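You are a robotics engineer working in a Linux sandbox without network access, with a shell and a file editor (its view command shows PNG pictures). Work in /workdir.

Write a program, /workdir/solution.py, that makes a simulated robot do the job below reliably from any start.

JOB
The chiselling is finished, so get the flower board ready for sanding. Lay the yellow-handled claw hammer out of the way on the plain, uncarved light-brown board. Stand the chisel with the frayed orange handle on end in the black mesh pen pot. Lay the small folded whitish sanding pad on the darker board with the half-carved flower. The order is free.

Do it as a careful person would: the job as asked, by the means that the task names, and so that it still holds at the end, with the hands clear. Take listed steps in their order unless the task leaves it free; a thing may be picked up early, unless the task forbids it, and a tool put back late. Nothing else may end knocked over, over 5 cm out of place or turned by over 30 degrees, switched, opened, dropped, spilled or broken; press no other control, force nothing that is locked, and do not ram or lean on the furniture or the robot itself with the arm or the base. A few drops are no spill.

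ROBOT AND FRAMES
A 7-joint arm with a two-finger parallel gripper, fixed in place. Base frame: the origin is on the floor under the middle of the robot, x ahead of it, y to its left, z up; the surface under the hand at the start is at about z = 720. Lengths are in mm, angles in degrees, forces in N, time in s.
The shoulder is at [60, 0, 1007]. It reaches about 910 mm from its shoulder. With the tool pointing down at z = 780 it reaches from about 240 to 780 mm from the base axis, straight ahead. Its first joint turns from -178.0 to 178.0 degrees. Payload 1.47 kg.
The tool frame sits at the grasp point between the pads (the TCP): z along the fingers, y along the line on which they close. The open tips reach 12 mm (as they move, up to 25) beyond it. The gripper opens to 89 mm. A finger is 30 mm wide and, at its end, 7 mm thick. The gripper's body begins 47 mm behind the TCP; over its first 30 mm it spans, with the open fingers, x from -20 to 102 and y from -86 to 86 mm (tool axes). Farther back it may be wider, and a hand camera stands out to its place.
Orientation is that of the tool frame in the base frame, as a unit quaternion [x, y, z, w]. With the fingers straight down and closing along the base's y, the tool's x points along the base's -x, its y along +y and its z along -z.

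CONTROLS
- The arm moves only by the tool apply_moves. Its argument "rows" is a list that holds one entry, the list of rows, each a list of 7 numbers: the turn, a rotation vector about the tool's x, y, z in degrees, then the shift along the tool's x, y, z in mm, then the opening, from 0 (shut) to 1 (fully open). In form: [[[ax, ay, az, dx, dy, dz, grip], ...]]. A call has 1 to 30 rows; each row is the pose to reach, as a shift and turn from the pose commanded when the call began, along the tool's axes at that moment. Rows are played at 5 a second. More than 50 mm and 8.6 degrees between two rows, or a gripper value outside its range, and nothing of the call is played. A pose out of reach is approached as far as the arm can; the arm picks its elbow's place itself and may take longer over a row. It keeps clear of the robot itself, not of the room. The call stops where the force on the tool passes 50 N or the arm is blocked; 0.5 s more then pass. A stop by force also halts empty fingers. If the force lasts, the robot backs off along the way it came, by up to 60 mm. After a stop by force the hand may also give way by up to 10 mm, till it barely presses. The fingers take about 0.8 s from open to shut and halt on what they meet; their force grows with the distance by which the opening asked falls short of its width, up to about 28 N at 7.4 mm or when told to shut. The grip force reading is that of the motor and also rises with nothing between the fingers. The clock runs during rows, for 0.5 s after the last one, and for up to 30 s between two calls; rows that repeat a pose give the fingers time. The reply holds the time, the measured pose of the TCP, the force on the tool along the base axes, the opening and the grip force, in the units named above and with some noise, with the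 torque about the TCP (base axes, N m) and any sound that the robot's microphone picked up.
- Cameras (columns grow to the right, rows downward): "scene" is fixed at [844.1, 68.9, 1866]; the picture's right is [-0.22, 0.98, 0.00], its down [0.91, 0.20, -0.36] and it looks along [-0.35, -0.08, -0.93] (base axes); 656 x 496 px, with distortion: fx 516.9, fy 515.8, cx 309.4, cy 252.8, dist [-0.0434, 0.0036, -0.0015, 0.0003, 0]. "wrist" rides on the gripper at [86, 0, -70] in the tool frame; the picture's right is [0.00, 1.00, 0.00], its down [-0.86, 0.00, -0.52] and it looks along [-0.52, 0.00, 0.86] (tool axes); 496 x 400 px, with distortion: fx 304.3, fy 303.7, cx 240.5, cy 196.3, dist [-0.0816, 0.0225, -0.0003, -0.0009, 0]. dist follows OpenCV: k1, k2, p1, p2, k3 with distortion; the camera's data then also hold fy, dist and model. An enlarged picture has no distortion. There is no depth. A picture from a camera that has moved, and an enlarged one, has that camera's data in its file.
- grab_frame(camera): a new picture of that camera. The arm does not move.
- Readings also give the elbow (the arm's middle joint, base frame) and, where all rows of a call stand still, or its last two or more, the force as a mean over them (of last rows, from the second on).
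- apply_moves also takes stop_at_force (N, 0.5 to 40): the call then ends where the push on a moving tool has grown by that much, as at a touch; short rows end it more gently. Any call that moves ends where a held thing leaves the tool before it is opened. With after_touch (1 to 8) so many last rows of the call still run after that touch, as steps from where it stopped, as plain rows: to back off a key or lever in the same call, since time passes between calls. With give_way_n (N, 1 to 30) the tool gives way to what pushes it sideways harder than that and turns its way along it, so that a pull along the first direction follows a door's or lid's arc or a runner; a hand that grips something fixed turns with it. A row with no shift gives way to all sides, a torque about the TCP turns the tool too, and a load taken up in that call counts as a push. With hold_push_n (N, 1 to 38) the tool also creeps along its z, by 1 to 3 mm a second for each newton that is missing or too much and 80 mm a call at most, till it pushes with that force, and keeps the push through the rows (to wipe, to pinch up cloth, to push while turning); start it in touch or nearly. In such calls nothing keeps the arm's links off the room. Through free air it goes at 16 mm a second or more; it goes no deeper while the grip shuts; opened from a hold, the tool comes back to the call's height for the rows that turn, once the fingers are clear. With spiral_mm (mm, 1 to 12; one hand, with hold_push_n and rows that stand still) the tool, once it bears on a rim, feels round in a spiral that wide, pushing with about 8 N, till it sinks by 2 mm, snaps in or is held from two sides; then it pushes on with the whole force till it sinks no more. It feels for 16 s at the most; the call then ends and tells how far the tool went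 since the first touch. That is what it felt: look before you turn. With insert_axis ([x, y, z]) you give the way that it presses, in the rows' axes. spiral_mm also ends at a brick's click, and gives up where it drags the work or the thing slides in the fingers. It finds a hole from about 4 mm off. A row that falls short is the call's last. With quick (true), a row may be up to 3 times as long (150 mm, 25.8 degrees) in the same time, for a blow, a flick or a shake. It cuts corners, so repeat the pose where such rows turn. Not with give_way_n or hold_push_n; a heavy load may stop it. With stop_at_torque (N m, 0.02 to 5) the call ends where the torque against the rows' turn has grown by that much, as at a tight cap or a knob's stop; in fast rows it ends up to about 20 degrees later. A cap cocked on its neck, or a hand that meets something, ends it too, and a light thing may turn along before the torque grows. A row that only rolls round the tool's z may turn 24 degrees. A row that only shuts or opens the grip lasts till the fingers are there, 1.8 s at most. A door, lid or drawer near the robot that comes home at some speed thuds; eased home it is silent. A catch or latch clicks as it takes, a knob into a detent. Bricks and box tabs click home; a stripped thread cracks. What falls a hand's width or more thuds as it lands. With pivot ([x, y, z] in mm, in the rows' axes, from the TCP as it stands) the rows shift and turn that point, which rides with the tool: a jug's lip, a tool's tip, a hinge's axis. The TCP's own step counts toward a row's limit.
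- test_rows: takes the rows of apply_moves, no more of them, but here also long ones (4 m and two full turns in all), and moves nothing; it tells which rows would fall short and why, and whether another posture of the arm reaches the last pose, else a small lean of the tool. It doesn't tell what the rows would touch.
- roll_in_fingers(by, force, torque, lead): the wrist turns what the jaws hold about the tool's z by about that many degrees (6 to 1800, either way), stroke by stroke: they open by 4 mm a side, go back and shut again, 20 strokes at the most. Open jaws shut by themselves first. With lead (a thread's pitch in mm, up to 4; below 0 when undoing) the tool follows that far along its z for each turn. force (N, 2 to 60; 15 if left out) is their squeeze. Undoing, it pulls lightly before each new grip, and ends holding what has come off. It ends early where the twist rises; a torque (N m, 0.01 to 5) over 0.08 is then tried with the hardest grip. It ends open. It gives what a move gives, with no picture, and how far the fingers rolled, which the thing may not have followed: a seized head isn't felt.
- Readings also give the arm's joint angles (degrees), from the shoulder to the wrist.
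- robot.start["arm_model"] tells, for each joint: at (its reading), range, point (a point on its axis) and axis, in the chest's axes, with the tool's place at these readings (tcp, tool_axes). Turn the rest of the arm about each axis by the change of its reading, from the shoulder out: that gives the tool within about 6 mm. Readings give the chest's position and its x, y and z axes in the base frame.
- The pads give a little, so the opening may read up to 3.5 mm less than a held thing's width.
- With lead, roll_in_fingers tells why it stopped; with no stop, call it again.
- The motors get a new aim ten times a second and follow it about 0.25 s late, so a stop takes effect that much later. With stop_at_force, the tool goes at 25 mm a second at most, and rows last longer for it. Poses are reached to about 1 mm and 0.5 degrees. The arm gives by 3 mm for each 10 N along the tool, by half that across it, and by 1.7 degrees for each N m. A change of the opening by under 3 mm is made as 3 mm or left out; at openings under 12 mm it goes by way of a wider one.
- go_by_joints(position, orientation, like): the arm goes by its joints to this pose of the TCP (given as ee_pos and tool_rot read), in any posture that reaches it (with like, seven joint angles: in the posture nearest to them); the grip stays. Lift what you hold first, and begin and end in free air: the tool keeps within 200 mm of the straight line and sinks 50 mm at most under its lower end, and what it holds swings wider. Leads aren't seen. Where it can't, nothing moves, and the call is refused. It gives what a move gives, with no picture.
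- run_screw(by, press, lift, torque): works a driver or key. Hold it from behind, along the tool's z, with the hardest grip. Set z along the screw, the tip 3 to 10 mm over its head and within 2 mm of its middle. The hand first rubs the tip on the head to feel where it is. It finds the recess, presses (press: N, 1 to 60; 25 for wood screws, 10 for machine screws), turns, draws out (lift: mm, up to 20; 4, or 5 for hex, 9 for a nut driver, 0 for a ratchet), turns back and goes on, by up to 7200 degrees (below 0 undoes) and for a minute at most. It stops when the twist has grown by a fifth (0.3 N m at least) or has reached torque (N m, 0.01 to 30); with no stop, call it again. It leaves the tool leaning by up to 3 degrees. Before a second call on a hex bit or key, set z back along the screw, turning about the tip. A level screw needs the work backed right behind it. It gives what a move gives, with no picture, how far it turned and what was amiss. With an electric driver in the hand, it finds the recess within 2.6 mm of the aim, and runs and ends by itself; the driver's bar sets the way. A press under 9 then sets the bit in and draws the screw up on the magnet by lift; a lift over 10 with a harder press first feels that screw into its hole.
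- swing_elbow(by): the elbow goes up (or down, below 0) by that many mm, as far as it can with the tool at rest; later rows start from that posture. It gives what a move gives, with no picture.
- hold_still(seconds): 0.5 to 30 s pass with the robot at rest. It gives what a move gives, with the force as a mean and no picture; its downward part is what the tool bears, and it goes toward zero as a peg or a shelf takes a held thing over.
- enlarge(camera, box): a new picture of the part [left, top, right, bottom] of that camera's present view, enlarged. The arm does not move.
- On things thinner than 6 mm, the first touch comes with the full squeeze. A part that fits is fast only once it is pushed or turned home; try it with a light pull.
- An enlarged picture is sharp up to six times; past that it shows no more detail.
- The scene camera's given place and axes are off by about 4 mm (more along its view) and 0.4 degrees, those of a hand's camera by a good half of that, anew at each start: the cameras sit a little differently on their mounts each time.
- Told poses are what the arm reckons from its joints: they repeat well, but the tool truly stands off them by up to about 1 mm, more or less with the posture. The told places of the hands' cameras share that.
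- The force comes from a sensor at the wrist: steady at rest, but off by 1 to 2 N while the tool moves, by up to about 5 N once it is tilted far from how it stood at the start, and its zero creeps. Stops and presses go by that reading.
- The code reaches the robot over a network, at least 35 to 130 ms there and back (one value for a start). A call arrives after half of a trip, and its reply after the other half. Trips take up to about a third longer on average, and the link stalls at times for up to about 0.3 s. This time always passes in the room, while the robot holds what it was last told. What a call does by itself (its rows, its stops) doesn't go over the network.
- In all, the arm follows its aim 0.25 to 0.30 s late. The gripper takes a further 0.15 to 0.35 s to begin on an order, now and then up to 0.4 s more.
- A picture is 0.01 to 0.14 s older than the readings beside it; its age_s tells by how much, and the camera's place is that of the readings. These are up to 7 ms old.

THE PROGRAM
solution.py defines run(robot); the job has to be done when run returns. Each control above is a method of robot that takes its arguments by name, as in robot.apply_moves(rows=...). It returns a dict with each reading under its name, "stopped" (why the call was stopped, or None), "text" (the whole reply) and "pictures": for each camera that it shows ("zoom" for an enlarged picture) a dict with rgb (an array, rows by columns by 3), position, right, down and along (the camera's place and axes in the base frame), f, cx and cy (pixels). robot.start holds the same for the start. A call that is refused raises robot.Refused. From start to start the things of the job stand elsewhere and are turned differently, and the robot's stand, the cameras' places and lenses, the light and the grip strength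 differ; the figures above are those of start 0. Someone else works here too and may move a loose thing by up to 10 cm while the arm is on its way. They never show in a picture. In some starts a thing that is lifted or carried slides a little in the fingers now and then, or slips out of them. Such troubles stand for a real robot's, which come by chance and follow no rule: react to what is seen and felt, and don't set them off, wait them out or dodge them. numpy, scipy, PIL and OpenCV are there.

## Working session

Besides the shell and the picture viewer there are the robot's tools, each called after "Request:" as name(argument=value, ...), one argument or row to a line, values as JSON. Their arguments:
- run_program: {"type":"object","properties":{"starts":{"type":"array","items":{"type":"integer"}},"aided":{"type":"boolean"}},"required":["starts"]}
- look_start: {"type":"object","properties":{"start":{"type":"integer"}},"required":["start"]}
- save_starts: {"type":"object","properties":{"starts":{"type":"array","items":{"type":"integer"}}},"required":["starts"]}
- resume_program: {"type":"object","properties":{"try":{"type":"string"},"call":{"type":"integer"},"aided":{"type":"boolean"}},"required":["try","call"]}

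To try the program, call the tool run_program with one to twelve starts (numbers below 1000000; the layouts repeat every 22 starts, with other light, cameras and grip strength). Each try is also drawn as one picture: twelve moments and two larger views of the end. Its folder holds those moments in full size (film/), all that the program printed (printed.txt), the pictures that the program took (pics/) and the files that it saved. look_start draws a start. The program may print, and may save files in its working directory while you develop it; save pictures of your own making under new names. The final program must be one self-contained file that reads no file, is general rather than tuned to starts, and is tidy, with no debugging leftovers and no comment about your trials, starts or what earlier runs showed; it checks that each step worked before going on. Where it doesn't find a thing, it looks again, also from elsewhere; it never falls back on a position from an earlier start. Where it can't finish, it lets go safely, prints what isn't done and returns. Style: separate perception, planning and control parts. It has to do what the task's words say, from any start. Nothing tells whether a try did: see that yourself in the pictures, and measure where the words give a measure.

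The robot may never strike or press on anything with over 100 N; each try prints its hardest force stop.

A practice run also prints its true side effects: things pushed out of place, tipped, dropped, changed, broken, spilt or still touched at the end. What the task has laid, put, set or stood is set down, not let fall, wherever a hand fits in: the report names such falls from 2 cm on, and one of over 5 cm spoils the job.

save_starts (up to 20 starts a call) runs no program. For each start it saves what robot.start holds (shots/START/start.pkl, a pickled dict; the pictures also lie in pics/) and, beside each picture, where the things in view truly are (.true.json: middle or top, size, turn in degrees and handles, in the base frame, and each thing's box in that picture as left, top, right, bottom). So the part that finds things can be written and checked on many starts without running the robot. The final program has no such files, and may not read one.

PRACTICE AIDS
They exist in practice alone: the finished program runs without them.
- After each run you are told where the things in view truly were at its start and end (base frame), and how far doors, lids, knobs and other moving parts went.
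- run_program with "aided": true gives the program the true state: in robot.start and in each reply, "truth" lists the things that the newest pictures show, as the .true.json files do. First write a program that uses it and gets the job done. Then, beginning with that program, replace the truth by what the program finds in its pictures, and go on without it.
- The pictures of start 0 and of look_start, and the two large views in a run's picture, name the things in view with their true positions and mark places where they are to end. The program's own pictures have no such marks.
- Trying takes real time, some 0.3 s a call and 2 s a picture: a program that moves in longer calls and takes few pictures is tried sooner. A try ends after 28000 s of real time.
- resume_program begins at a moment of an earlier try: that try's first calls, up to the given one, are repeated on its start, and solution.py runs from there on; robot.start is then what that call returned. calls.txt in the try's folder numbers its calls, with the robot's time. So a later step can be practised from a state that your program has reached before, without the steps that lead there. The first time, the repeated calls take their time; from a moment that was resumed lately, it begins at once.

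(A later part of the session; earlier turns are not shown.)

```bash
cd /workdir && sed -n 1,560p solution.py
```

```text
"""Clear up after chiselling: hammer onto the plain board, chisel into the pen pot, pad onto the flower board.

Lengths are in mm, angles in degrees and forces in N, in the base frame unless said otherwise.
"""
from collections import namedtuple
from itertools import product

import cv2
import numpy as np
from scipy.spatial.transform import Rotation

TABLE = 721.0                               # top of the cloth on the bench
BOARD_TOP = 738.0
POT_RIM, POT_RADIUS = 818.0, 40.0
CHISEL_BUTT, CHISEL_TIP = -63.0, 149.0      # along the chisel, from the middle of its handle
SHOULDER = np.array([60.0, 0.0, 0.0])
UP = np.array([0.0, 0.0, 1.0])


# ------------------------------------------------------------------ geometry

def unit(yaw):
    return np.array([np.cos(np.radians(yaw)), np.sin(np.radians(yaw)), 0.0])


def wrap(angle):
    return (angle + 180) % 360 - 180


def at_height(point, z):
    return np.array([point[0], point[1], z], float)


def azimuth(point):
    return np.degrees(np.arctan2(point[1], point[0] - SHOULDER[0]))


def radius(point):
    return np.hypot(point[0] - SHOULDER[0], point[1])


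def polar(reach, angle, z):
    return at_height(SHOULDER + reach * unit(angle), z)


def flat_distance(a, b):
    return np.hypot(a[0] - b[0], a[1] - b[1])


def turn(axis, degrees):
    return Rotation.from_rotvec(np.asarray(axis) * degrees, degrees=True).as_matrix()


def box(xs, ys, zs):
    return np.array(list(product(xs, ys, zs)), float)


def fingertip_reach(opening):
    """How far the fingertips stand beyond the TCP."""
    return np.interp(opening, (28, 40, 52, 70, 89), (24.9, 24.2, 22.7, 18.5, 12))


class Pose(namedtuple("Pose", "point yaw roll tilt", defaults=(0.0, 0.0))):
    """A pose of the tool: fingers down with its x at yaw, then rolled about its x and tilted about its y."""

    @property
    def axes(self):
        return Rotation.from_euler("ZXY", [self.yaw, 180 + self.roll, self.tilt], degrees=True).as_matrix()

    @staticmethod
    def of(point, axes):
        yaw, roll, tilt = Rotation.from_matrix(axes).as_euler("ZXY", degrees=True)
        return Pose(np.array(point, float), yaw + 180, -roll, wrap(tilt + 180))

    def moved(self, shift):
        return self._replace(point=self.point + shift)

    def backed(self, distance):
        return self.moved(-distance * self.axes[:, 2])


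class Spot(namedtuple("Spot", "point yaw score", defaults=(1.0,))):
    """Where a thing lies: its origin, on the surface that bears it, and the heading of its long axis."""

    def place(self, along, across=0.0, up=0.0):
        return self.point + along * unit(self.yaw) + across * unit(self.yaw + 90) + up * UP

    def local(self, point):
        offset = point - self.point
        return np.array([offset @ unit(self.yaw), offset @ unit(self.yaw + 90)])


class Hold(namedtuple("Hold", "depth along pitch")):
    """How the chisel sits in the fingers: where it crosses the tool's z axis, and how far its tip dips toward z."""

    @property
    def axes(self):
        return turn((0, 1, 0), 180 + self.pitch)

    def place(self, along):
        return self.depth * UP + (along - self.along) * self.axes[:, 0]


# ------------------------------------------------------------------ perception

CLOTH = np.array([0.80, 0.60, 0.70])


def ramp(value, start, end):
    return np.clip((value - start) / (end - start), 0, 1)


def hue_sat_val(rgb):
    hue, sat, val = cv2.split(cv2.cvtColor(rgb, cv2.COLOR_RGB2HSV))
    return (hue + 90) % 360 - 90, sat, val


def balanced(rgb):
    """The picture without its colour cast and at standard brightness, judged by the pink cloth if that is in it."""
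    hue, sat, val = hue_sat_val(rgb)
    cloth = (hue > -70) & (hue < -3) & (sat > 0.15) & (sat < 0.45) & (val > 0.4)
    unclipped = cloth & (val < 0.98)
    if cloth.mean() < 0.02 or unclipped.mean() < 0.002:
        return rgb
    tint = np.median(rgb[unclipped], axis=0)
    exposure = np.clip(CLOTH[1] / np.median(rgb[cloth][:, 1]), 0.7, 1.35)
    return rgb * (exposure * (CLOTH / CLOTH[1]) / (tint / tint[1])).astype(np.float32)


def colour_maps(rgb):
    """For each colour of the job, how well each pixel fits it (0 to 1; 'black' is left unbounded).

    'any' holds all three channels, for edges between whatever colours; 'mesh' is the contrast of fine texture.
    """
    rgb = balanced(cv2.GaussianBlur(rgb.astype(np.float32) / 255, (0, 0), 0.6))
    hue, sat, val = hue_sat_val(rgb)
    tones = np.log(rgb + 0.03)
    red, green, blue = cv2.split(tones)

    def band(a, b, c, d):
        return np.minimum(ramp(hue, a, b), ramp(hue, d, c))

    wood = band(2, 9, 32, 38) * ramp(sat, 0.38, 0.52) * ramp(val, 0.15, 0.25)
    white = ramp(sat, 0.2, 0.12) * ramp(val, 0.35, 0.5)
    teal = band(160, 175, 215, 235) * ramp(sat, 0.12, 0.25)
    dark = ramp(val, 0.46, 0.34) * ramp(sat, 0.55, 0.42)
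    return {
        "yellow": band(32, 39, 58, 66) * ramp(sat, 0.45, 0.65) * ramp(val, 0.25, 0.4),
        "wood": wood,
        "orange": wood * ramp(hue, 20, 23) * ramp(sat, 0.45, 0.58),
        "brown": wood * ramp(hue, 24, 21),
        "frayed": band(15, 22, 36, 42) * ramp(sat, 0.25, 0.35) * ramp(sat, 0.68, 0.58) * ramp(val, 0.3, 0.42),
        "bare": np.maximum(band(-80, -65, -2, 6) * ramp(sat, 0.08, 0.15) * ramp(val, 0.3, 0.42),
                           band(40, 55, 130, 150) * ramp(sat, 0.55, 0.45) * ramp(sat, 0.06, 0.12)),
        "white": white,
        "teal": teal,
        "pad": np.maximum(white, teal),
        "dark": dark,
        "steel": np.maximum(dark, ramp(sat, 0.19, 0.13) * ramp(val, 0.8, 0.65)),
        "black": 2 * (-0.85 - green - 3 * np.maximum(green - (red + blue) / 2, 0)),
        "any": 2 * tones,
        "mesh": cv2.medianBlur(np.abs(green - cv2.GaussianBlur(green, (0, 0), 2)), 5),
    }


Probe = namedtuple("Probe", "colour weight points normals")
Shape = namedtuple("Shape", "probes core yaws threshold slack", defaults=(1.2,))


def patch(colour, weight, z, along, across, count=(8, 3)):
    """Points inside a thing that should have a colour."""
    points = [(x, y, z) for x in np.linspace(*along, count[0]) for y in np.linspace(*across, count[1])]
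    return Probe(colour, weight, np.array(points), None)


def edge(colour, weight, z, start, end, count):
    """Points on a line that should have the colour on its left and not on its right."""
    run = np.subtract(end, start, dtype=float)
    points = [(*(start + run * (i + 0.5) / count), z) for i in range(count)]
    return Probe(colour, weight, np.array(points), np.tile([run[1], -run[0], 0] / np.hypot(*run), (count, 1)))


def flanks(colour, weight, z, stations, half_widths, count=12):
    """Both long edges of a thing with the given half widths along its axis."""
    xs = np.linspace(stations[0], stations[-1], count)
    points = [(x, side * np.interp(x, stations, half_widths), z) for side in (1, -1) for x in xs]
    return Probe(colour, weight, np.array(points), np.repeat([[0, 1.0, 0], [0, -1.0, 0]], count, axis=0))


def ring(colour, weight, z, size, count=32):
    normals = np.array([unit(360 * i / count) for i in range(count)])
    return Probe(colour, weight, normals * size + z * UP, normals)


def board_shape(colour, length, width):
    x, y = length / 2, width / 2
    return Shape([patch(colour, 2, 17, (12 - x, x - 12), (12 - y, y - 12), (8, 4)),
                  flanks("wood", 2, 9, (8 - x, x - 8), (y, y)),
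                  edge("wood", 1, 9, (x, -y), (x, y), 8), edge("wood", 1, 9, (-x, y), (-x, -y), 8)],
                 core=48, yaws=np.arange(0, 180, 5), threshold=0.72, slack=6.0)


HANDLE = (-36, -10, 15, 35, 47), (14.6, 15, 14.2, 12.3, 10.8)       # the chisel's: stations and half widths
BOARD_SIZES = {"plain board": (280, 150), "flower board": (367, 178)}

# Each thing's x runs along it: from the hammer's head to its grip, to the chisel's tip, to the pad's wide end.
SHAPES = {
    "hammer": Shape([patch("yellow", 2, 18, (-70, 70), (-9, 9), (10, 2)),
                     flanks("yellow", 2, 14, (-72, -30, 68), (13.8, 13.3, 14.8)),
                     edge("yellow", 1, 21, (-76, 9), (-76, -9), 4), edge("yellow", 0.5, 23, (77, -9), (77, 9), 4),
                     patch("dark", 1, 15, (-113, -103), (-42, 42), (2, 6)),
                     patch("dark", 1, 20, (95, 165), (-8, 8), (5, 2))],
                    core=9, yaws=np.arange(0, 360, 6), threshold=0.62),
    "chisel": Shape([patch("orange", 3, 17, (-38, 44), (-6, 6), (8, 2)), flanks("any", 3, 15, *HANDLE),
                     edge("orange", 1, 21, (50, -6), (50, 6), 4), edge("any", 1.5, 17, (-63, 9), (-63, -9), 4),
                     patch("frayed", 1, 24, (-57, -47), (-8, 8), (3, 3)),
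                     patch("steel", 1, 21, (55, 62), (-3, 3), (2, 2)),
                     patch("steel", 1, 9, (60, 140), (-2, 2), (8, 2)),
                     flanks("any", 2.5, 9, (75, 140), (4.5, 5.5), 8)],
                    core=9, yaws=np.arange(0, 360, 6), threshold=0.77),
    "pad": Shape([patch("pad", 1, 7, (-62, 62), (-6, 6), (10, 2)), patch("white", 1, 7, (-38, 58), (-6, 6), (8, 2)),
                  patch("teal", 1, 7, (-64, -53), (-5, 5), (3, 2)),
                  flanks("pad", 3, 6, (-66, -10, 30, 66), (9.5, 14.2, 16, 16.3)),
                  edge("pad", 0.7, 7, (69, -12), (69, 12), 4), edge("pad", 0.7, 7, (-69, 7), (-69, -7), 4)],
                 core=9, yaws=np.arange(0, 360, 6), threshold=0.68),
    "pot": Shape([patch("black", 1, 3, (-22, 22), (-22, 22), (4, 4)),
                  ring("black", 3, 5.5, POT_RADIUS + 1.5), ring("black", 1, POT_RIM - TABLE - 1, POT_RADIUS)],
                 core=15, yaws=np.zeros(1), threshold=0.55),
    "plain board": board_shape("orange", *BOARD_SIZES["plain board"]),
    "flower board": board_shape("brown", *BOARD_SIZES["flower board"]),
}


class View:
    """One picture with its camera."""

    def __init__(self, picture):
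        self.position = np.array(picture["position"], float)
        self.axes = np.array([picture[key] for key in ("right", "down", "along")], float)
        self.focal = picture["f"], picture.get("fy", picture["f"])
        self.centre = picture["cx"], picture["cy"]
        self.lens = list(picture["dist"]) if "dist" in picture else [0.0] * 5
        self.maps = colour_maps(picture["rgb"])
        self.height, self.width = picture["rgb"].shape[:2]

    def project(self, points):
        x, y, depth = np.moveaxis((points - self.position) @ self.axes.T, -1, 0)
        depth = np.maximum(depth, 1.0)
        x, y = np.clip(x / depth, -3, 3), np.clip(y / depth, -3, 3)
        k1, k2, p1, p2, k3 = self.lens
        r2 = np.minimum(x * x + y * y, 1.5)
        gain = 1 + r2 * (k1 + r2 * (k2 + r2 * k3))
        u = x * gain + 2 * p1 * x * y + p2 * (r2 + 2 * x * x)
        v = y * gain + 2 * p2 * x * y + p1 * (r2 + 2 * y * y)
        return np.stack([u * self.focal[0] + self.centre[0], v * self.focal[1] + self.centre[1]], -1)

    def hide(self, solids):
        """Leave out of account what lies behind convex solids, each given by its corners."""
        hidden = np.zeros((self.height, self.width), np.uint8)
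        for corners in solids:
            cv2.fillConvexPoly(hidden, cv2.convexHull(self.project(corners).astype(np.int32)), 1)
        for values in self.maps.values():
            values[hidden > 0] = np.nan

    def sample(self, colour, points):
        """The colour's fit at rows of points; NaN where they are hidden or outside the picture."""
        pixels = self.project(points).astype(np.float32)
        return cv2.remap(self.maps[colour], pixels, None, cv2.INTER_LINEAR, borderValue=np.nan)

    def match(self, probes, origins, axes, gaps):
        """How well probes fit in each of many poses (1 at best), and what share of them is in sight.

        Edges are judged at the given gaps to either side of them.
        """
        total = seen = 0.0
        for probe in probes:
            points = origins[:, None] + probe.points @ axes.transpose(0, 2, 1)
            if probe.normals is None:
                fit = np.clip(self.sample(probe.colour, points), 0, 1)
            else:
                normals = probe.normals @ axes.transpose(0, 2, 1)
                step = np.hstack([self.sample(probe.colour, points - gap * normals)
                                  - self.sample(probe.colour, points + gap * normals) for gap in gaps])
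                fit = np.tanh(np.linalg.norm(step, axis=2)) if probe.colour == "any" else np.clip(step, -1, 1)
            total = total + probe.weight * np.nan_to_num(fit).mean(axis=1)
            seen = seen + probe.weight * np.isfinite(fit).mean(axis=1)
        return total / np.maximum(seen, 1e-6), seen / sum(probe.weight for probe in probes)

    def match_lying(self, shape, rows, floor, gaps):
        """The same for a shape that lies at height floor; a row holds x, y and yaw."""
        origins = np.column_stack([rows[:, :2], np.full(len(rows), floor)])
        return self.match(shape.probes, origins, Rotation.from_euler("z", rows[:, 2:], degrees=True).as_matrix(), gaps)

    def pixel_size(self, point):
        return np.linalg.norm(point - self.position) / self.focal[0]


def climb(score, start, steps, rounds=5):
    """The local maximum of a score that takes many rows of parameters at once."""
    best = np.array(start, float)
    moves = np.array(list(product(*[(0, -step, step) if step else (0,) for step in steps])), float)
    for _ in range(rounds):
        for _ in range(8):
            pick = np.argmax(score(best + moves))
            best = best + moves[pick]
            if pick == 0:
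                break
        moves = moves / 2
    return best


def find(view, name, near=None, floor=TABLE, heading=None):
    """The best fit of a thing that lies at height floor, near a point or anywhere in reach; None if it is poor.

    With the heading in which the thing was just seen at that point, a fit that agrees with both counts for more.
    """
    shape = SHAPES[name]
    step = max(6.0, shape.core / 3)

    def score(rows, gaps):
        fit, seen = view.match_lying(shape, rows, floor, gaps)
        return fit * np.minimum(1, seen / 0.65)

    def credit(spot):
        agrees = heading is not None and flat_distance(spot.point, near) < 25 and abs(wrap(spot.yaw - heading)) < 10
        return spot.score + 0.1 * agrees

    middle, span = (SHOULDER, 950) if near is None else (near, 140)
    x, y = np.meshgrid(*[np.arange(value - span, value + span, step) for value in middle[:2]])
    body = shape.probes[0]
    grid = np.dstack([x, y, np.full(x.shape, floor + body.points[0, 2])])
    cover = np.mean([np.nan_to_num(np.clip(view.sample(body.colour, grid + shape.core * unit(angle)), 0, 1))
                     for angle in range(0, 360, 60)], axis=0)
    seeds = grid[(cover > 0.45) & (radius((x, y)) > 200) & (radius((x, y)) < 950) & (x > -150)]
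    if not len(seeds):
        return None
    rough = np.array([score(np.column_stack([seeds[:, :2], np.full(len(seeds), yaw)]), [step]) for yaw in shape.yaws])
    fits = []
    for _ in range(5):
        k, i = np.unravel_index(np.argmax(rough), rough.shape)
        rough[np.ix_(np.abs(wrap(shape.yaws - shape.yaws[k])) < 40,
                     np.linalg.norm(seeds - seeds[i], axis=1) < 4 * step)] = -1
        gap = max(shape.slack, view.pixel_size(seeds[i]))
        row = climb(lambda rows: score(rows, [gap, 2 * gap, step]), [*seeds[i, :2], shape.yaws[k]],
                    [step / 2, step / 2, 2.0 * (len(shape.yaws) > 1)])
        fits.append(Spot(at_height(row, floor), wrap(row[2]), score(row[None], [max(step / 2, 2 * gap)])[0]))
    best = max(fits, key=credit)
    return best if credit(best) >= shape.threshold else None


def has_moved(view, name, spot, tolerance):
    """Whether the picture shows that a thing is no longer within tolerance of a spot."""
    shifts = (-tolerance / 2, 0, tolerance / 2)
    rows = np.array([*spot.point[:2], spot.yaw]) + np.array(list(product(shifts, shifts, [0])))
    fit, seen = view.match_lying(SHAPES[name], rows, spot.point[2], [tolerance / 2])
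    return seen.min() > 0.3 and fit.max() < SHAPES[name].threshold


def beside(view, colour, spot, along, offsets):
    """The share of a colour over a finger's width, at offsets to the left and to the right of a thing's axis."""
    points = [[spot.place(along + x, side * offset, 8) for x in range(-16, 17, 4)]
              for side in (1, -1) for offset in offsets]
    shares = np.ma.masked_invalid(view.sample(colour, np.array(points))).mean(axis=1)
    return shares.reshape(2, -1)


def lies_on_board(view, spot, grip):
    """Whether there is wood right beside a thing where the fingers are to go."""
    wood = beside(view, "wood", spot, grip.alongs[0], grip.width / 2 + np.arange(4, 11, 2)).filled(0)
    return wood.mean(axis=1).max() > 0.4


def finger_room(view, spot, grip, along):
    """The free room to the left and to the right of a thing, up to 30 mm."""
    gaps = np.arange(4, 31)
    free = beside(view, "wood" if spot.point[2] > TABLE else "bare", spot, along, grip.width / 2 + gaps).filled(1)
    return np.where(free < 0.7, gaps, gaps[-1]).min(axis=1)


def wrist_camera_error(view, pose, opening):
    """By how much the wrist camera misplaces what is near the hand, in the tool's axes, judged by the fingertips."""
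    y, z, axes = opening / 2, fingertip_reach(opening), pose.axes
    tips = [edge("black", 1, z, (-13, y), (13, y), 10), edge("black", 1, z, (15, y + 1), (15, y + 6), 5),
            edge("black", 1, z, (13, -y), (-13, -y), 10), edge("black", 1, z, (15, -y - 6), (15, -y - 1), 5)]

    def score(rows, gaps):
        return view.match(tips, pose.point + rows @ axes.T, np.tile(axes, (len(rows), 1, 1)), gaps)[0]

    rows = box(*[np.arange(-9, 10)] * 3)
    best = climb(lambda rows: score(rows, [0.4, 0.8, 1.2]), rows[np.argmax(score(rows, [1, 2]))], [0.5] * 3, rounds=4)
    return best if score(best[None], [1.2])[0] > 0.6 else np.zeros(3)


SWELL = (-28, -12, 0), (14.8, 15.15, 14.9)      # of the handle, between the fingers and the frayed butt
HELD_CHISEL = [patch("frayed", 1, 15, (-65, -57), (-8, 8), (3, 4)),
               edge("frayed", 2, 0, (-65, 7), (-65, -7), 6), edge("frayed", 2, 15, (-53, -8), (-53, 8), 12),
               flanks("any", 3, 0, *SWELL), flanks("wood", 2, 0, *SWELL),
               patch("wood", 1, 10, (-30, 0), (-6, 6), (4, 2)),
               patch("wood", 0.5, 10, (35, 41), (-3, 3), (2, 2)), patch("steel", 1, 9, (50, 56), (-4, 4), (2, 2)),
               edge("wood", 1, 10, (45, -3), (45, 3), 4), edge("any", 1, 10, (45, -3), (45, 3), 4)]


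def held_chisel(view, pose, hold):
    """How the wrist camera sees the chisel sit in the fingers, given how it sat before; None if it does not fit."""
    axes = pose.axes

    def score(rows, gaps):
        """A row holds a hold and a shift toward one finger."""
        turns = Rotation.from_euler("y", 180 + rows[:, 2:3], degrees=True).as_matrix()
        origins = rows[:, :1] * UP + rows[:, 3:] * (0, 1, 0) - rows[:, 1:2] * turns[:, :, 0]
        fit, seen = view.match(HELD_CHISEL, pose.point + origins @ axes.T, axes @ turns, gaps)
        return fit * seen + 0.6 * (1 - seen) - 0.003 * np.abs(rows[:, :3] - hold).sum(axis=1)

    rows = (*hold, 0) + np.array(list(product(range(-14, 11, 2), range(-20, 17, 2), range(-14, 31, 2), [0])))
    start = rows[np.argmax(score(rows, [1, 2.5]))]
    best = climb(lambda rows: score(rows, [0.3, 0.7, 1.5]), start, [1, 1, 1, 0.4], rounds=4)
    return Hold(*best[:3]) if score(best[None], [1.5])[0] > 0.6 else None


def shows_mesh(view, pose):
    """Whether the wrist camera sees the pot's wall to both sides of the held chisel's blade."""
    points = np.array([box((-70, -76, -82, -88), side * np.array((13, 16, 19)), (20, 24, 28, 32)) for side in (1, -1)])
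    return np.median(np.nan_to_num(view.sample("mesh", pose.point + points @ pose.axes.T)), axis=1).min() > 0.025


STANDING_HANDLE = [patch("wood", 1, 0, (105, 195), (-7, 7), (10, 2)),
                   flanks("wood", 2, 0, (102, 114, 134, 159, 185), (10.8, 12.3, 14.2, 15, 14.6))]


def shows_standing_chisel(view, pot):
    """Whether the chisel's handle rises out of the pot, at whatever lean."""
    def score(rows):
        """A row holds where the axis meets the pot's floor and where it passes the rim, from the pot's middle."""
        tips = pot.point + np.column_stack([rows[:, :2], np.ones(len(rows))])
        axes = np.column_stack([rows[:, 2:] - rows[:, :2], np.full(len(rows), POT_RIM - TABLE)])
        axes /= np.linalg.norm(axes, axis=1, keepdims=True)
        across = np.cross(axes, tips + 150 * axes - view.position)
        across /= np.linalg.norm(across, axis=1, keepdims=True)
        fit, seen = view.match(STANDING_HANDLE, tips, np.stack([axes, across, np.cross(axes, across)], -1), [2, 5])
        inside = (np.linalg.norm(rows[:, :2], axis=1) < 36) & (np.linalg.norm(rows[:, 2:], axis=1) < 32)
        return np.where(inside, fit * np.minimum(1, seen / 0.65), 0)

    tips = [np.zeros(2)] + [size * unit(angle)[:2] for size in (16, 32) for angle in range(0, 360, 30)]
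    rows = np.array([[*tip, *27 * unit(angle)[:2]] for tip in tips for angle in range(0, 360, 10)])
    best = climb(score, rows[np.argmax(score(rows))], [3, 3, 2, 2], rounds=3)
    return bool(score(best[None])[0] > 0.45)


# ------------------------------------------------------------------ planning

GRIPPER = (((-25, 110), (-25, 25), (-110, -45)), ((-22, 22), (-80, 80), (-90, -30)), ((-18, 18), (-40, 40), (-30, 25)))


class Arm:
    """The arm's kinematics."""

    def __init__(self, start):
        model = start["arm_model"]
        chest, origin = np.array(start["chest axes"]).T, np.array(start["chest position"])
        self.zero, self.limits = np.array(model["at"]), np.array(model["range"])
        self.pivots = np.array(model["point"]) @ chest.T + origin
        hinges = np.array(model["axis"]) @ chest.T
        self.hinges = hinges / np.linalg.norm(hinges, axis=1, keepdims=True)
        self.tcp = chest @ model["tcp"] + origin
        self.tool = Rotation.from_matrix(chest @ np.array(model["tool_axes"]).T).as_matrix()

    def forward(self, joints):
        """The TCP, the tool's axes, and each joint's pivot and hinge."""
        turns = Rotation.from_rotvec(self.hinges * (np.array(joints) - self.zero)[:, None], degrees=True).as_matrix()
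        rotation, shift, pivots, hinges = np.eye(3), np.zeros(3), [], []
        for pivot, hinge, step in zip(self.pivots, self.hinges, turns):
            pivots.append(rotation @ pivot + shift)
            hinges.append(rotation @ hinge)
            shift, rotation = shift + rotation @ (pivot - step @ pivot), rotation @ step
        return rotation @ self.tcp + shift, rotation @ self.tool, np.array(pivots), np.array(hinges)

    def solve(self, pose, joints=None):
        """Joint angles for a pose, found from the given ones or from an upright elbow; None if out of reach."""
        bearing = azimuth(pose.point)
        joints = np.array([bearing, 35, 0, 80, 0, 50, wrap(bearing - pose.yaw)] if joints is None else joints, float)
        goal = pose.axes
        for _ in range(40):
            tcp, axes, pivots, hinges = self.forward(joints)
            error = np.r_[(pose.point - tcp) / 300, Rotation.from_matrix(goal @ axes.T).as_rotvec()]
            if np.linalg.norm(error) < 0.003:
                return joints
            jacobian = np.hstack([np.cross(hinges, tcp - pivots) / 300, hinges]).T
            step = jacobian.T @ np.linalg.solve(jacobian @ jacobian.T + 0.002 * np.eye(6), error)
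            step = np.degrees(step) * min(1, 0.4 / np.abs(step).max())
            joints = np.clip(joints + step, self.limits[:, 0] + 5, self.limits[:, 1] - 5)
        return None

    def reaches(self, poses):
        """Whether the arm can take these poses one after the other, with some reach to spare."""
        joints = None
        for pose in poses:
            joints = self.solve(pose.moved(8 * unit(azimuth(pose.point))), joints)
            if joints is None:
                return False
        return True

    def solids(self, joints):
        """Convex solids that cover the arm and the gripper."""
        tcp, axes, pivots, _ = self.forward(joints)
        ball = np.array([v / np.linalg.norm(v) for v in np.array(list(product((-1, 0, 1), repeat=3))) if v.any()])
        chain = [at_height(pivots[0], TABLE), *pivots[[0, 3, 4, 6]], tcp - 110 * axes[:, 2]]
        links = [np.vstack([a + size * ball, b + size * ball])
                 for a, b, size in zip(chain, chain[1:], (75, 85, 85, 75, 55))]
        return links + [tcp + box(*sides) @ axes.T for sides in GRIPPER]


Grip = namedtuple("Grip", "alongs width height clearance turns tilts lift outline")
Column = namedtuple("Column", "point radius top")

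# Where along a thing it may be taken, its width and the height of its axis there, how near the fingertips come to
# what it lies on, the tool's turns and tilts that suit it, how high it is carried, and its outline as boxes (along,
# half width).
GRIPS = {
    "hammer": Grip((-59,), 28, 13, 3.0, (0, 180), (-10, 25), 70, (((-127, -77), 70), ((-77, 183), 18))),
    "chisel": Grip((9, 0, 18), 30, 15, 2.5, (180,), (-10, 10), 50, (((CHISEL_BUTT, CHISEL_TIP), 19),)),
    "pad": Grip((0, 10, -10), 29, 4, 4.0, (0, 180), (-5, 10), 50, (((-70, 70), 17),)),
}
HOVER, NEAR = 120.0, 45.0                   # heights for looking at a grasp
TRAVEL_Z = 1060.0
PARKS = [Pose(polar(400, angle, TRAVEL_Z), angle) for angle in (-75, -110)]
LOOKOUTS = [Pose(polar(480, angle, TRAVEL_Z), angle, 0, tilt) for tilt in (40, 5) for angle in (-40, 0, 40, 80)]


def finger_solids(pose, opening):
    """Convex solids that cover the two fingers."""
    half = opening / 2
    parts = [((-17, 17), (half - 1, half + 11), (-15, fingertip_reach(opening) + 2)),
             ((-17, 17), (half - 1, half + 17), (-15, 8)), ((-17, 17), (half - 1, half + 45), (-47, -14))]
    return [pose.point + (box(*part) * (1, side, 1)) @ pose.axes.T for part in parts for side in (1, -1)]


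def chisel_solids(pose, hold):
    """Convex solids that cover the held chisel."""
    circle = np.array([unit(angle)[[2, 0, 1]] for angle in range(0, 360, 30)])
    parts = [np.vstack([size * circle + (along, 0, 0) for along in ends])
             for ends, size in (((CHISEL_BUTT, -40), 20), ((-40, 66), 17), ((66, CHISEL_TIP), 8))]
    return [pose.point + (hold.place(0) + part @ hold.axes.T) @ pose.axes.T for part in parts]


def outline(name, spot):
    """Convex solids that cover a thing."""
    return [np.array([spot.place(*corner) for corner in box(along, (-half, half), (0, 30))])
            for along, half in GRIPS[name].outline]


def pot_column(pot, filled):
    """The room taken by the pot, with or without the chisel leaning in it."""
    return Column(pot.point, 90, 940) if filled else Column(pot.point, POT_RADIUS + 8, POT_RIM + 8)


def touches(points, column):
    """Whether any of some points is within a column."""
    return bool(np.any((flat_distance(points.T, column.point) < column.radius) & (points[:, 2] < column.top)))
```

```bash
cd /workdir && sed -n 560,1100p solution.py
```

```text
def gripper_points(pose):
    """Points that fill the gripper."""
    points = np.vstack([box(*[np.linspace(*side, 5) for side in sides]) for sides in GRIPPER])
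    return pose.point + points @ pose.axes.T


def path(start, goal, shares):
    """Poses between two poses, on an arc round the shoulder and turning the short way for the wrist."""
    ends = [np.array([radius(pose.point), azimuth(pose.point), pose.point[2],
                      wrap(pose.yaw - azimuth(pose.point)), pose.roll, pose.tilt]) for pose in (start, goal)]
    steps = [ends[0] + (ends[1] - ends[0]) * share for share in shares]
    return [Pose(polar(*step[:3]), step[1] + step[3], *step[4:]) for step in steps]


def with_tips_at(pose, openings, z):
    """A pose moved along the fingers until the lowest fingertip comes down to z at any of these openings."""
    corners = np.vstack([box((-15, 15), (-width / 2 - 7, width / 2 + 7), [fingertip_reach(width)])
                         for width in openings])
    return pose.backed((pose.point[2] + (corners @ pose.axes[2]).min() - z) / pose.axes[2, 2])


def grasps(spot, grip, along, gaps):
    """Poses for grasping a thing with the given gaps to its left and right, the most upright first."""
    middle = spot.place(along, (gaps[0] - gaps[1]) / 2, grip.height)
    bearing = azimuth(middle)
    options = []
    for spin, skew, roll, tilt in product(grip.turns, (0, -15, 15), range(-30, 31, 5),
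                                          range(grip.tilts[0], grip.tilts[1] + 1, 5)):
        pose = Pose(middle, spot.yaw + spin + skew, roll, tilt)
        twist = abs(wrap(pose.yaw - bearing))
        if twist < 168 and (twist > 150 or not skew):
            options.append((np.hypot(roll, 0.7 * tilt) + abs(skew) + twist / 100, pose))
    for _, pose in sorted(options, key=lambda option: option[0]):
        if radius(middle) < 650 or pose.axes[:, 2] @ unit(bearing) > -0.01:
            clearance = max(2.0, grip.clearance - abs(pose.roll) / 4)
            yield with_tips_at(pose, (grip.width, grip.width + sum(gaps)), spot.point[2] + clearance)


def above(pose, height):
    """A pose for looking at a grasp from above; near the end of the arm's reach it is drawn in a little."""
    inward = np.clip(radius(pose.point) - 660, 0, 25) * height / HOVER
    return pose.backed(height).moved(-inward * unit(azimuth(pose.point)))


class Load(namedtuple("Load", "name grasp spot")):
    """A thing in the hand, with the pose in which it was grasped and the spot where it lay."""

    def spot_at(self, pose):
        spin = pose.yaw - self.grasp.yaw
        return Spot(pose.point + turn(UP, spin) @ (self.spot.point - self.grasp.point), self.spot.yaw + spin)

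    def pose_for(self, spot):
        spin = wrap(spot.yaw - self.spot.yaw)
        point = spot.point + turn(UP, spin) @ (self.grasp.point - self.spot.point)
        return self.grasp._replace(point=point, yaw=self.grasp.yaw + spin)

    def points(self, pose):
        """Points that fill the gripper and the thing's underside."""
        spot = self.spot_at(pose)
        under = [spot.place(*point) for along, half in GRIPS[self.name].outline
                 for point in box(np.linspace(*along, 8), np.linspace(-half - 8, half + 8, 5), [-12])]
        return np.vstack([under, gripper_points(pose)])


def laying_poses(load, board):
    """Poses that lay a held thing along a board, the best first."""
    shifts = {"hammer": (-12, -25, -38, 5, 20, 35), "pad": (0, -40, 40)}[load.name]
    yaws = sorted((board.yaw, board.yaw + 180), key=lambda yaw: abs(wrap(yaw - load.spot.yaw)))
    poses = [load.pose_for(Spot(at_height(board.point + shift * unit(yaw), BOARD_TOP), yaw))
             for yaw in yaws for shift in shifts]
    return [pose for pose in poses if abs(wrap(pose.yaw - azimuth(pose.point))) < 160]


def route(load, start, goal, column):
    """Poses that carry a thing from one pose to another: low, or over the column if that is in the way."""
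    poses = [start, goal]
    for z in np.arange(start.point[2], TRAVEL_Z, 15):
        poses = [pose._replace(point=at_height(pose.point, max(z, pose.point[2]))) for pose in (start, goal)]
        if not any(touches(load.points(pose), column) for pose in path(*poses, np.linspace(0, 1, 25))):
            break
    return poses if poses[0].point[2] > start.point[2] else poses[1:]


def rests_on(name, spot, board_name, board):
    """Whether a thing's weight is well within a board, and the thing with it."""
    offsets = np.array([board.local(spot.place(along)) for along in (GRIPS[name].alongs[0] - 10, 30)])
    return bool(np.all(np.abs(offsets) < np.array(BOARD_SIZES[board_name]) / 2 - 20))


Insertion = namedtuple("Insertion", "level look near over down")
LEAN = 4.5                                  # of the chisel when it is let go, away from the hand
TIP_OFFSET = 8.0                            # from the pot's middle, as the chisel goes in
TO_RIM, NUDGE = 11.5, 7.5                   # its way from there to the rim, and on for sure contact


def chisel_hold(load):
    """How the chisel sits in the fingers just after the grasp."""
    middle, tip = (load.grasp.axes.T @ (load.spot.place(*point) - load.grasp.point)
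                   for point in ((0, 0, 15), (CHISEL_TIP, 0, 7)))
    pitch = np.arctan2(tip[2] - middle[2], middle[0] - tip[0])
    return Hold(middle[2] + middle[0] * np.tan(pitch), middle[0] / np.cos(pitch), np.degrees(pitch))


def standing_pose(hold, pot, yaw):
    """The pose in which the held chisel stands on the pot's floor, clear of the rim."""
    pose = Pose(pot.point + TIP_OFFSET * unit(yaw) + UP, yaw, 0, 90 - hold.pitch - LEAN)
    return pose.moved(-pose.axes @ hold.place(CHISEL_TIP))


def withdrawal(pose):
    """Poses that take the open hand from the standing chisel: down first, so that the palm cannot hook its butt."""
    low = pose.moved(-24 * UP)
    return low, low.moved(-140 * unit(pose.yaw))


def insertions(hold, pot, start):
    """Ways to turn the chisel tip down and lower it into the pot, the best first.

    Halfway through the turn the pot is in the wrist camera's sight.
    """
    bearing = azimuth(pot.point)
    station = bearing - np.clip(bearing - azimuth(start.point), 38, 50)
    for twist in (90, 70, 50, 105):
        level = Pose(polar(520, station, TABLE + 85), station + twist - 15)
        look = Pose(at_height(pot.point - 205 * unit(bearing + 90), TABLE + 210), bearing + 47, 0, 50)
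        down = standing_pose(hold, pot, bearing + twist)
        over = down.moved((POT_RIM - TABLE + 25) * UP)
        yield Insertion(level, look, over.moved(-75 * unit(down.yaw)), over, down)


# ------------------------------------------------------------------ control

class Trouble(Exception):
    """A step went wrong in a way that starting it afresh may mend."""


class Hand:
    """Moves the arm and the fingers, and keeps the newest readings."""

    def __init__(self, robot, arm):
        self.robot, self.arm = robot, arm
        self.reading = robot.start
        self.opening = 89.0
        self.holding = False

    @property
    def pose(self):
        return Pose.of(self.reading["ee_pos"], Rotation.from_quat(self.reading["tool_rot"]).as_matrix())

    def play(self, rows, guard=None):
        """Play rows; tell whether the guard ended them. Any other stop is trouble."""
        options = {"stop_at_force": guard} if guard else {}
        try:
            self.reading = self.robot.apply_moves(rows=[np.array(rows, float).tolist()], **options)
        except self.robot.Refused as refusal:
            raise Trouble(f"a move was refused: {refusal}") from refusal
        stopped = self.reading["stopped"] or ""
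        if "left the tool" in stopped or (self.holding and self.reading["width"] < 15):
            self.holding = False
            raise Trouble("it slipped out of the fingers")
        if stopped and not (guard and "as much as was asked" in stopped):
            raise Trouble(f"the arm was {stopped}")
        return bool(stopped)

    def move(self, goal, speed=200.0, guard=None):
        """Go to a pose, at speed in mm/s; with a guard, stop at that force and tell whether it came."""
        start = self.pose
        poses = path(start, goal, np.linspace(0, 1, 9))
        length = sum(np.linalg.norm(b.point - a.point) for a, b in zip(poses, poses[1:]))
        angle = sum(np.degrees(Rotation.from_matrix(a.axes.T @ b.axes).magnitude()) for a, b in zip(poses, poses[1:]))
        count = int(max(5 * length / speed, angle / 7) * (1 if guard else 1.5)) + 1
        if count > 30:
            return self.move(poses[4], speed, guard) or self.move(goal, speed, guard)
        shares = np.arange(1, count + 1) / count
        poses = path(start, goal, shares if guard else shares ** 2 * (3 - 2 * shares))
        frame = start.axes.T
        return self.play([[*Rotation.from_matrix(frame @ pose.axes).as_rotvec(degrees=True),
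                           *frame @ (pose.point - start.point), self.opening / 89] for pose in poses], guard)

    def set_fingers(self, *openings):
        self.opening = openings[-1]
        self.play([[0] * 6 + [opening / 89] for opening in openings])

    def let_go(self, *openings):
        self.holding = False
        self.set_fingers(*openings)

    def wait(self, seconds):
        self.reading = self.robot.hold_still(seconds=seconds)

    def travel(self, goal):
        """Take the empty hand to a pose, passing high over everything."""
        def high(pose):
            return pose._replace(point=polar(min(radius(pose.point), 520), azimuth(pose.point), TRAVEL_Z))

        if self.pose.point[2] < TRAVEL_Z - 30:
            self.move(high(self.pose))
        over = high(goal)
        joints = self.arm.solve(over)
        try:
            self.reading = self.robot.go_by_joints(
                position=over.point.tolist(), orientation=Rotation.from_matrix(over.axes).as_quat().tolist(),
                **({} if joints is None else {"like": joints.tolist()}))
        except self.robot.Refused:
            self.move(over)
        if np.linalg.norm(self.pose.point - goal.point) > 3:
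            self.move(goal)


class Eyes:
    """Takes pictures, with the robot's own parts left out and the cameras' errors corrected as far as known."""

    def __init__(self, robot, arm, hand):
        self.robot, self.arm, self.hand = robot, arm, hand
        self.scene_shift = np.zeros(3)
        self.wrist_error = wrist_camera_error(View(robot.start["pictures"]["wrist"]), hand.pose, robot.start["width"])

    def scene(self, held=()):
        view = View(self.robot.grab_frame(camera="scene")["pictures"]["scene"])
        view.position += self.scene_shift
        view.hide([*self.arm.solids(self.hand.reading["joint angles"]), *held])
        return view

    def wrist(self):
        view = View(self.robot.grab_frame(camera="wrist")["pictures"]["wrist"])
        view.position -= self.hand.pose.axes @ self.wrist_error
        view.hide(finger_solids(self.hand.pose, self.hand.reading["width"]))
        return view


# ------------------------------------------------------------------ the job

PLACES = {"hammer": "plain board", "chisel": "pot", "pad": "flower board"}      # in the order of the work
ATTEMPTS = 6


class Job:
    """The steps of the job."""

    def __init__(self, robot):
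        self.arm = Arm(robot.start)
        self.hand = Hand(robot, self.arm)
        self.eyes = Eyes(robot, self.arm, self.hand)
        self.spots = {}
        self.laid = set()
        self.chisel_stands = False
        self.trail = []

    def survey(self):
        """Look at everything afresh, with the arm out of the way."""
        self.hand.travel(PARKS[0])
        view = self.eyes.scene()
        kept = {"pot": self.spots["pot"]} if self.chisel_stands else {}
        self.spots = kept | {name: spot for name in SHAPES if (spot := find(view, name))}
        standing = "pot" in self.spots and shows_standing_chisel(view, self.spots["pot"])
        if "chisel" in self.spots:
            self.chisel_stands = standing and self.spots["chisel"].score < 0.88
        else:
            self.chisel_stands = standing or self.chisel_stands

    def search(self, names):
        """Look from elsewhere for those of these things that the survey did not show."""
        for index, pose in enumerate(PARKS[1:] + LOOKOUTS):
            missing = [name for name in names if name not in self.spots]
            if missing:
                self.hand.travel(pose)
                view = self.eyes.wrist() if index else self.eyes.scene()
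                self.spots.update({name: spot for name in missing if (spot := find(view, name))})
        for name in names:
            if name not in self.spots:
                raise Trouble(f"the {name} is nowhere to be seen")

    def is_done(self, name):
        """Whether a thing is seen in its place. What has only fallen onto its board is still to be laid there."""
        place = PLACES[name]
        if name == "chisel":
            return self.chisel_stands
        return name in self.laid and {name, place} <= set(self.spots) \
            and rests_on(name, self.spots[name], place, self.spots[place])

    def put_away(self, name):
        self.search([name, PLACES[name], "pot"])
        if name == "chisel":
            self.stand_chisel()
        elif not self.is_done(name):
            self.lay(name, PLACES[name])

    @property
    def column(self):
        return pot_column(self.spots["pot"], self.chisel_stands)

    def look_at(self, name, spot):
        """A thing's spot as the wrist camera sees it now, and that view."""
        view = self.eyes.wrist()
        seen = find(view, name, spot.point, spot.point[2], spot.yaw)
        if seen:
            floor = BOARD_TOP if lies_on_board(view, seen, GRIPS[name]) else TABLE
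            seen = seen if floor == seen.point[2] else find(view, name, seen.point, floor, seen.yaw)
        if not seen:
            raise Trouble(f"the {name} is no longer where it was")
        return seen, view

    def correct_scene_camera(self, name, seen):
        """Take a small difference between the two cameras as the scene camera's error."""
        shift = at_height(seen.point - self.spots[name].point, 0)
        if seen.point[2] == TABLE and np.linalg.norm(self.eyes.scene_shift + shift) < 28:
            self.eyes.scene_shift += shift
            self.spots = {key: spot._replace(point=spot.point + shift) for key, spot in self.spots.items()}

    def plan_grasp(self, name, spot, view, suits):
        """A grasp that is in reach, clear of the pot and suits what follows, and how wide to open for it."""
        grip = GRIPS[name]
        rooms = {along: finger_room(view, spot, grip, along) if view else np.full(2, 30) for along in grip.alongs}
        for along in sorted(grip.alongs, key=lambda along: -min(rooms[along].min(), 16)):
            gaps = np.clip((rooms[along] - 7) / 2, 2.5, 9)
            for pose in grasps(spot, grip, along, gaps):
                poses = [above(pose, HOVER), pose, pose.moved(grip.lift * UP)]
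                if not any(touches(gripper_points(each), self.column) for each in poses) \
                        and self.arm.reaches(poses) and suits(Load(name, pose, spot)):
                    return pose, grip.width + gaps.sum()
        raise Trouble(f"the {name} is out of reach")

    def pick(self, name, suits=lambda load: True):
        """Close in on a thing under the wrist camera, grasp it and lift it a little."""
        hand, spot = self.hand, self.spots[name]
        grasp, hand.opening = self.plan_grasp(name, spot, None, suits)
        hand.travel(above(grasp, HOVER))
        height = HOVER
        for look in range(6):
            seen, view = self.look_at(name, spot)
            if look == 0:
                self.correct_scene_camera(name, seen)
            settled = flat_distance(seen.point, spot.point) < (8 if height == NEAR else 30)
            settled = settled and abs(wrap(seen.yaw - spot.yaw)) < 10
            spot = seen
            grasp, hand.opening = self.plan_grasp(name, spot, view, suits)
            if settled and height == NEAR:
                break
            height = NEAR if settled else HOVER
            hand.move(above(grasp, height))
        else:
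            raise Trouble(f"the {name} does not keep still")
        hand.move(grasp.backed(NEAR - 10), speed=60)
        if hand.move(grasp, speed=15, guard=5) and hand.pose.point[2] > grasp.point[2] + 2:
            raise Trouble(f"a finger met something beside the {name}")
        self.close_on(name, spot)
        self.trail = [hand.pose]
        self.carry(hand.pose.moved(GRIPS[name].lift * UP), speed=50)
        return Load(name, self.trail[0], spot)

    def close_on(self, name, spot):
        """Shut the fingers on a thing, on the soft pad only as far as needed, and check by feel that they have it."""
        hand, width, opening = self.hand, GRIPS[name].width, self.hand.opening
        for squeeze in (3, 4.5, 6, 8) if name == "pad" else (width,):
            hand.set_fingers(width + 4, width - squeeze, width - squeeze)
            if hand.reading["grip_force"] > 3:
                break
        if name == "hammer" and hand.reading["width"] > width + 3:
            hand.set_fingers(opening, opening)
            hand.move(hand.pose.moved(5 * unit(spot.yaw)), speed=20, guard=5)
            hand.set_fingers(0, 0)
        if hand.reading["grip_force"] <= 3 or not -7 < hand.reading["width"] - width < 3.5:
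            raise Trouble(f"the fingers did not close on the {name} as they should")
        hand.holding = True

    def carry(self, *poses, speed=120.0):
        """Move with a thing in the hand, keeping the way for a return."""
        for pose in poses:
            self.hand.move(pose, speed)
            self.trail.append(pose)

    def set_down(self, name, pose):
        """Lower the held thing to a pose, or until it comes to rest, and open the fingers."""
        hand, width = self.hand, GRIPS[name].width
        hand.move(pose.moved(22 * UP), speed=60)
        hand.move(pose, speed=6, guard=5 if name == "pad" else 10)
        hand.let_go(width + 8, width + 22)
        if name == "pad":
            self.shed_pad()

    def shed_pad(self):
        """The pad's edge can catch on a fingertip; free it before the hand rises.

        While the pad keeps to one finger, that finger is wiped down past it, and at last it is left to hang a little.
        """
        hand = self.hand
        pose = hand.pose
        floor = BOARD_TOP if pose.point[2] > BOARD_TOP + 20 else TABLE
        for height in (2, 2, 2, 35, 45, 55):
            hand.move(with_tips_at(pose, [hand.opening], floor + 15), speed=30)
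            seen = find(self.eyes.wrist(), "pad", pose.point, floor + 3)
            aside = seen.local(pose.point)[1] * unit(seen.yaw + 90) if seen else np.zeros(3)
            if seen and seen.score > 0.9 and np.linalg.norm(aside) < 6:
                return
            hand.set_fingers(hand.opening + 6)
            hand.move(with_tips_at(pose, [hand.opening], floor + height), speed=12, guard=15)
            hand.wait(0.5 if height < 15 else 10)
            pose = hand.pose.moved(-aside)
            hand.move(pose, speed=20, guard=8)

    def recover(self, name):
        """Put back whatever is still held and draw the hand away."""
        hand = self.hand
        try:
            if hand.holding:
                for pose in self.trail[:0:-1]:
                    hand.move(pose, speed=120)
                self.set_down(name, self.trail[0])
        except Trouble as trouble:
            print(f"{name}: while putting it back, {trouble}")
        hand.let_go(min(max(hand.reading["width"] + 12, hand.opening), 89))
        if hand.pose.point[2] < TRAVEL_Z - 100:
            hand.move(hand.pose.backed(70), speed=60)

    def lay(self, name, board):
        """Lay a thing on a board, following the board if that is moved meanwhile."""
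        hand = self.hand
        rise = (GRIPS[name].lift + TABLE - BOARD_TOP) * UP

        def laying_pose(load):
            return next((pose for pose in laying_poses(load, self.spots[board])
                         if not touches(load.points(pose), self.column)
                         and self.arm.reaches([pose.moved(rise), pose])), None)

        self.laid.discard(name)
        load = self.pick(name, suits=lambda load: laying_pose(load) is not None)
        lifted = hand.pose
        for _ in range(3):
            view = self.eyes.scene(outline(name, load.spot_at(lifted)))
            for key in (board, "pot"):
                self.spots[key] = find(view, key, self.spots[key].point) or self.spots[key]
            goal = laying_pose(load)
            if goal is None:
                raise Trouble(f"the {board} is out of reach")
            self.carry(*route(load, lifted, goal.moved(rise), self.column))
            if not has_moved(self.eyes.scene(outline(name, load.spot_at(hand.pose))), board, self.spots[board], 22):
                break
            self.carry(*route(load, hand.pose, lifted, self.column))
        else:
            raise Trouble(f"the {board} does not keep still")
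        self.set_down(name, goal)
        self.laid.add(name)
        hand.move(hand.pose.backed(NEAR), speed=50)

    def plan_insertion(self, hold):
        for way in insertions(hold, self.spots["pot"], self.trail[0]):
            if self.arm.reaches([*way, *withdrawal(way.down)]):
                return way
        raise Trouble("the pot is out of reach")

    def check_hold(self, view, hold):
        hold = held_chisel(view, self.hand.pose, hold)
        if hold is None:
            raise Trouble("the chisel sits badly in the fingers")
        return hold

    def sight_pot(self, hold):
        """With the chisel in the hand, find the pot again, from close by if possible; gives the hold as it is now."""
        for _ in range(3):
            expected = self.spots["pot"]
            self.carry(self.plan_insertion(hold).look)
            view = self.eyes.wrist()
            hold = self.check_hold(view, hold)
            view.hide(chisel_solids(self.hand.pose, hold))
            pot = find(view, "pot", expected.point) or find(self.eyes.scene(), "pot", expected.point)
            self.spots["pot"] = pot or expected
            if pot and flat_distance(pot.point, expected.point) < 25:
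                return hold
        raise Trouble("it is not clear where the pot stands")

    def lower_into_pot(self, hold):
        """Lower the chisel into the pot, making sure that this is still there; gives the pose for standing it."""
        hand, sighted = self.hand, None
        for _ in range(4):
            hold = self.sight_pot(hold)
            pot, way = self.spots["pot"], self.plan_insertion(hold)
            self.carry(way.near, way.over)
            if not hand.move(way.down.moved(25 * UP), speed=25, guard=4):
                view = self.eyes.wrist()
                if shows_mesh(view, hand.pose) or (sighted and flat_distance(sighted.point, pot.point) < 8):
                    return standing_pose(self.check_hold(view, hold), pot, way.down.yaw)
            sighted = pot
            self.carry(way.over, way.near)
        raise Trouble("the chisel does not go into the pot")

    def rest_on_rim(self, down):
        """Stand the tip on the pot's floor and bring the chisel up against the rim.

        It is top-heavy: with any gap left it would swing onto the rim and its tip would skid across the floor.
        """
        hand, ahead = self.hand, unit(down.yaw)
        hand.move(down.moved(14 * UP), speed=15, guard=4)
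        if not hand.move(down.moved(-10 * UP), speed=5, guard=2):
            raise Trouble("the chisel did not reach the bottom of the pot")
        hand.move(hand.pose.moved(2 * UP), speed=10)
        hand.move(hand.pose.moved((TO_RIM + NUDGE) * ahead), speed=10, guard=5)
        hand.move(hand.pose.moved(-6 * UP), speed=5, guard=2)
        self.spots["pot"] = Spot(self.spots["pot"].point + NUDGE * ahead, 0)

    def stand_chisel(self):
        """Stand the chisel in the pot, tip down."""
        hand = self.hand
        load = self.pick("chisel")
        hold = chisel_hold(load)
        self.carry(*route(load, hand.pose, self.plan_insertion(hold).level, self.column))
        self.rest_on_rim(self.lower_into_pot(hold))
        hand.let_go(33, 36, 36)
        hand.set_fingers(44, 52, 62, 75, 89)
        low, away = withdrawal(hand.pose)
        hand.move(low, speed=25, guard=5)
        hand.move(away, speed=60)
        self.chisel_stands = shows_standing_chisel(self.eyes.wrist(), self.spots["pot"])


def run(robot):
    job = Job(robot)
    attempts = dict.fromkeys(PLACES, 0)
    try:
        job.survey()
        while pending := [name for name in PLACES if not job.is_done(name) and attempts[name] < ATTEMPTS]:
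            name = pending[0]
            attempts[name] += 1
            try:
                job.put_away(name)
            except Trouble as trouble:
                print(f"{name}: {trouble}")
                job.recover(name)
            job.survey()
    except Trouble as trouble:
        print(f"giving up: {trouble}")
    undone = [f"the {name} is not at the {place}" for name, place in PLACES.items() if not job.is_done(name)]
    print("not done: " + "; ".join(undone) if undone else "done")
```

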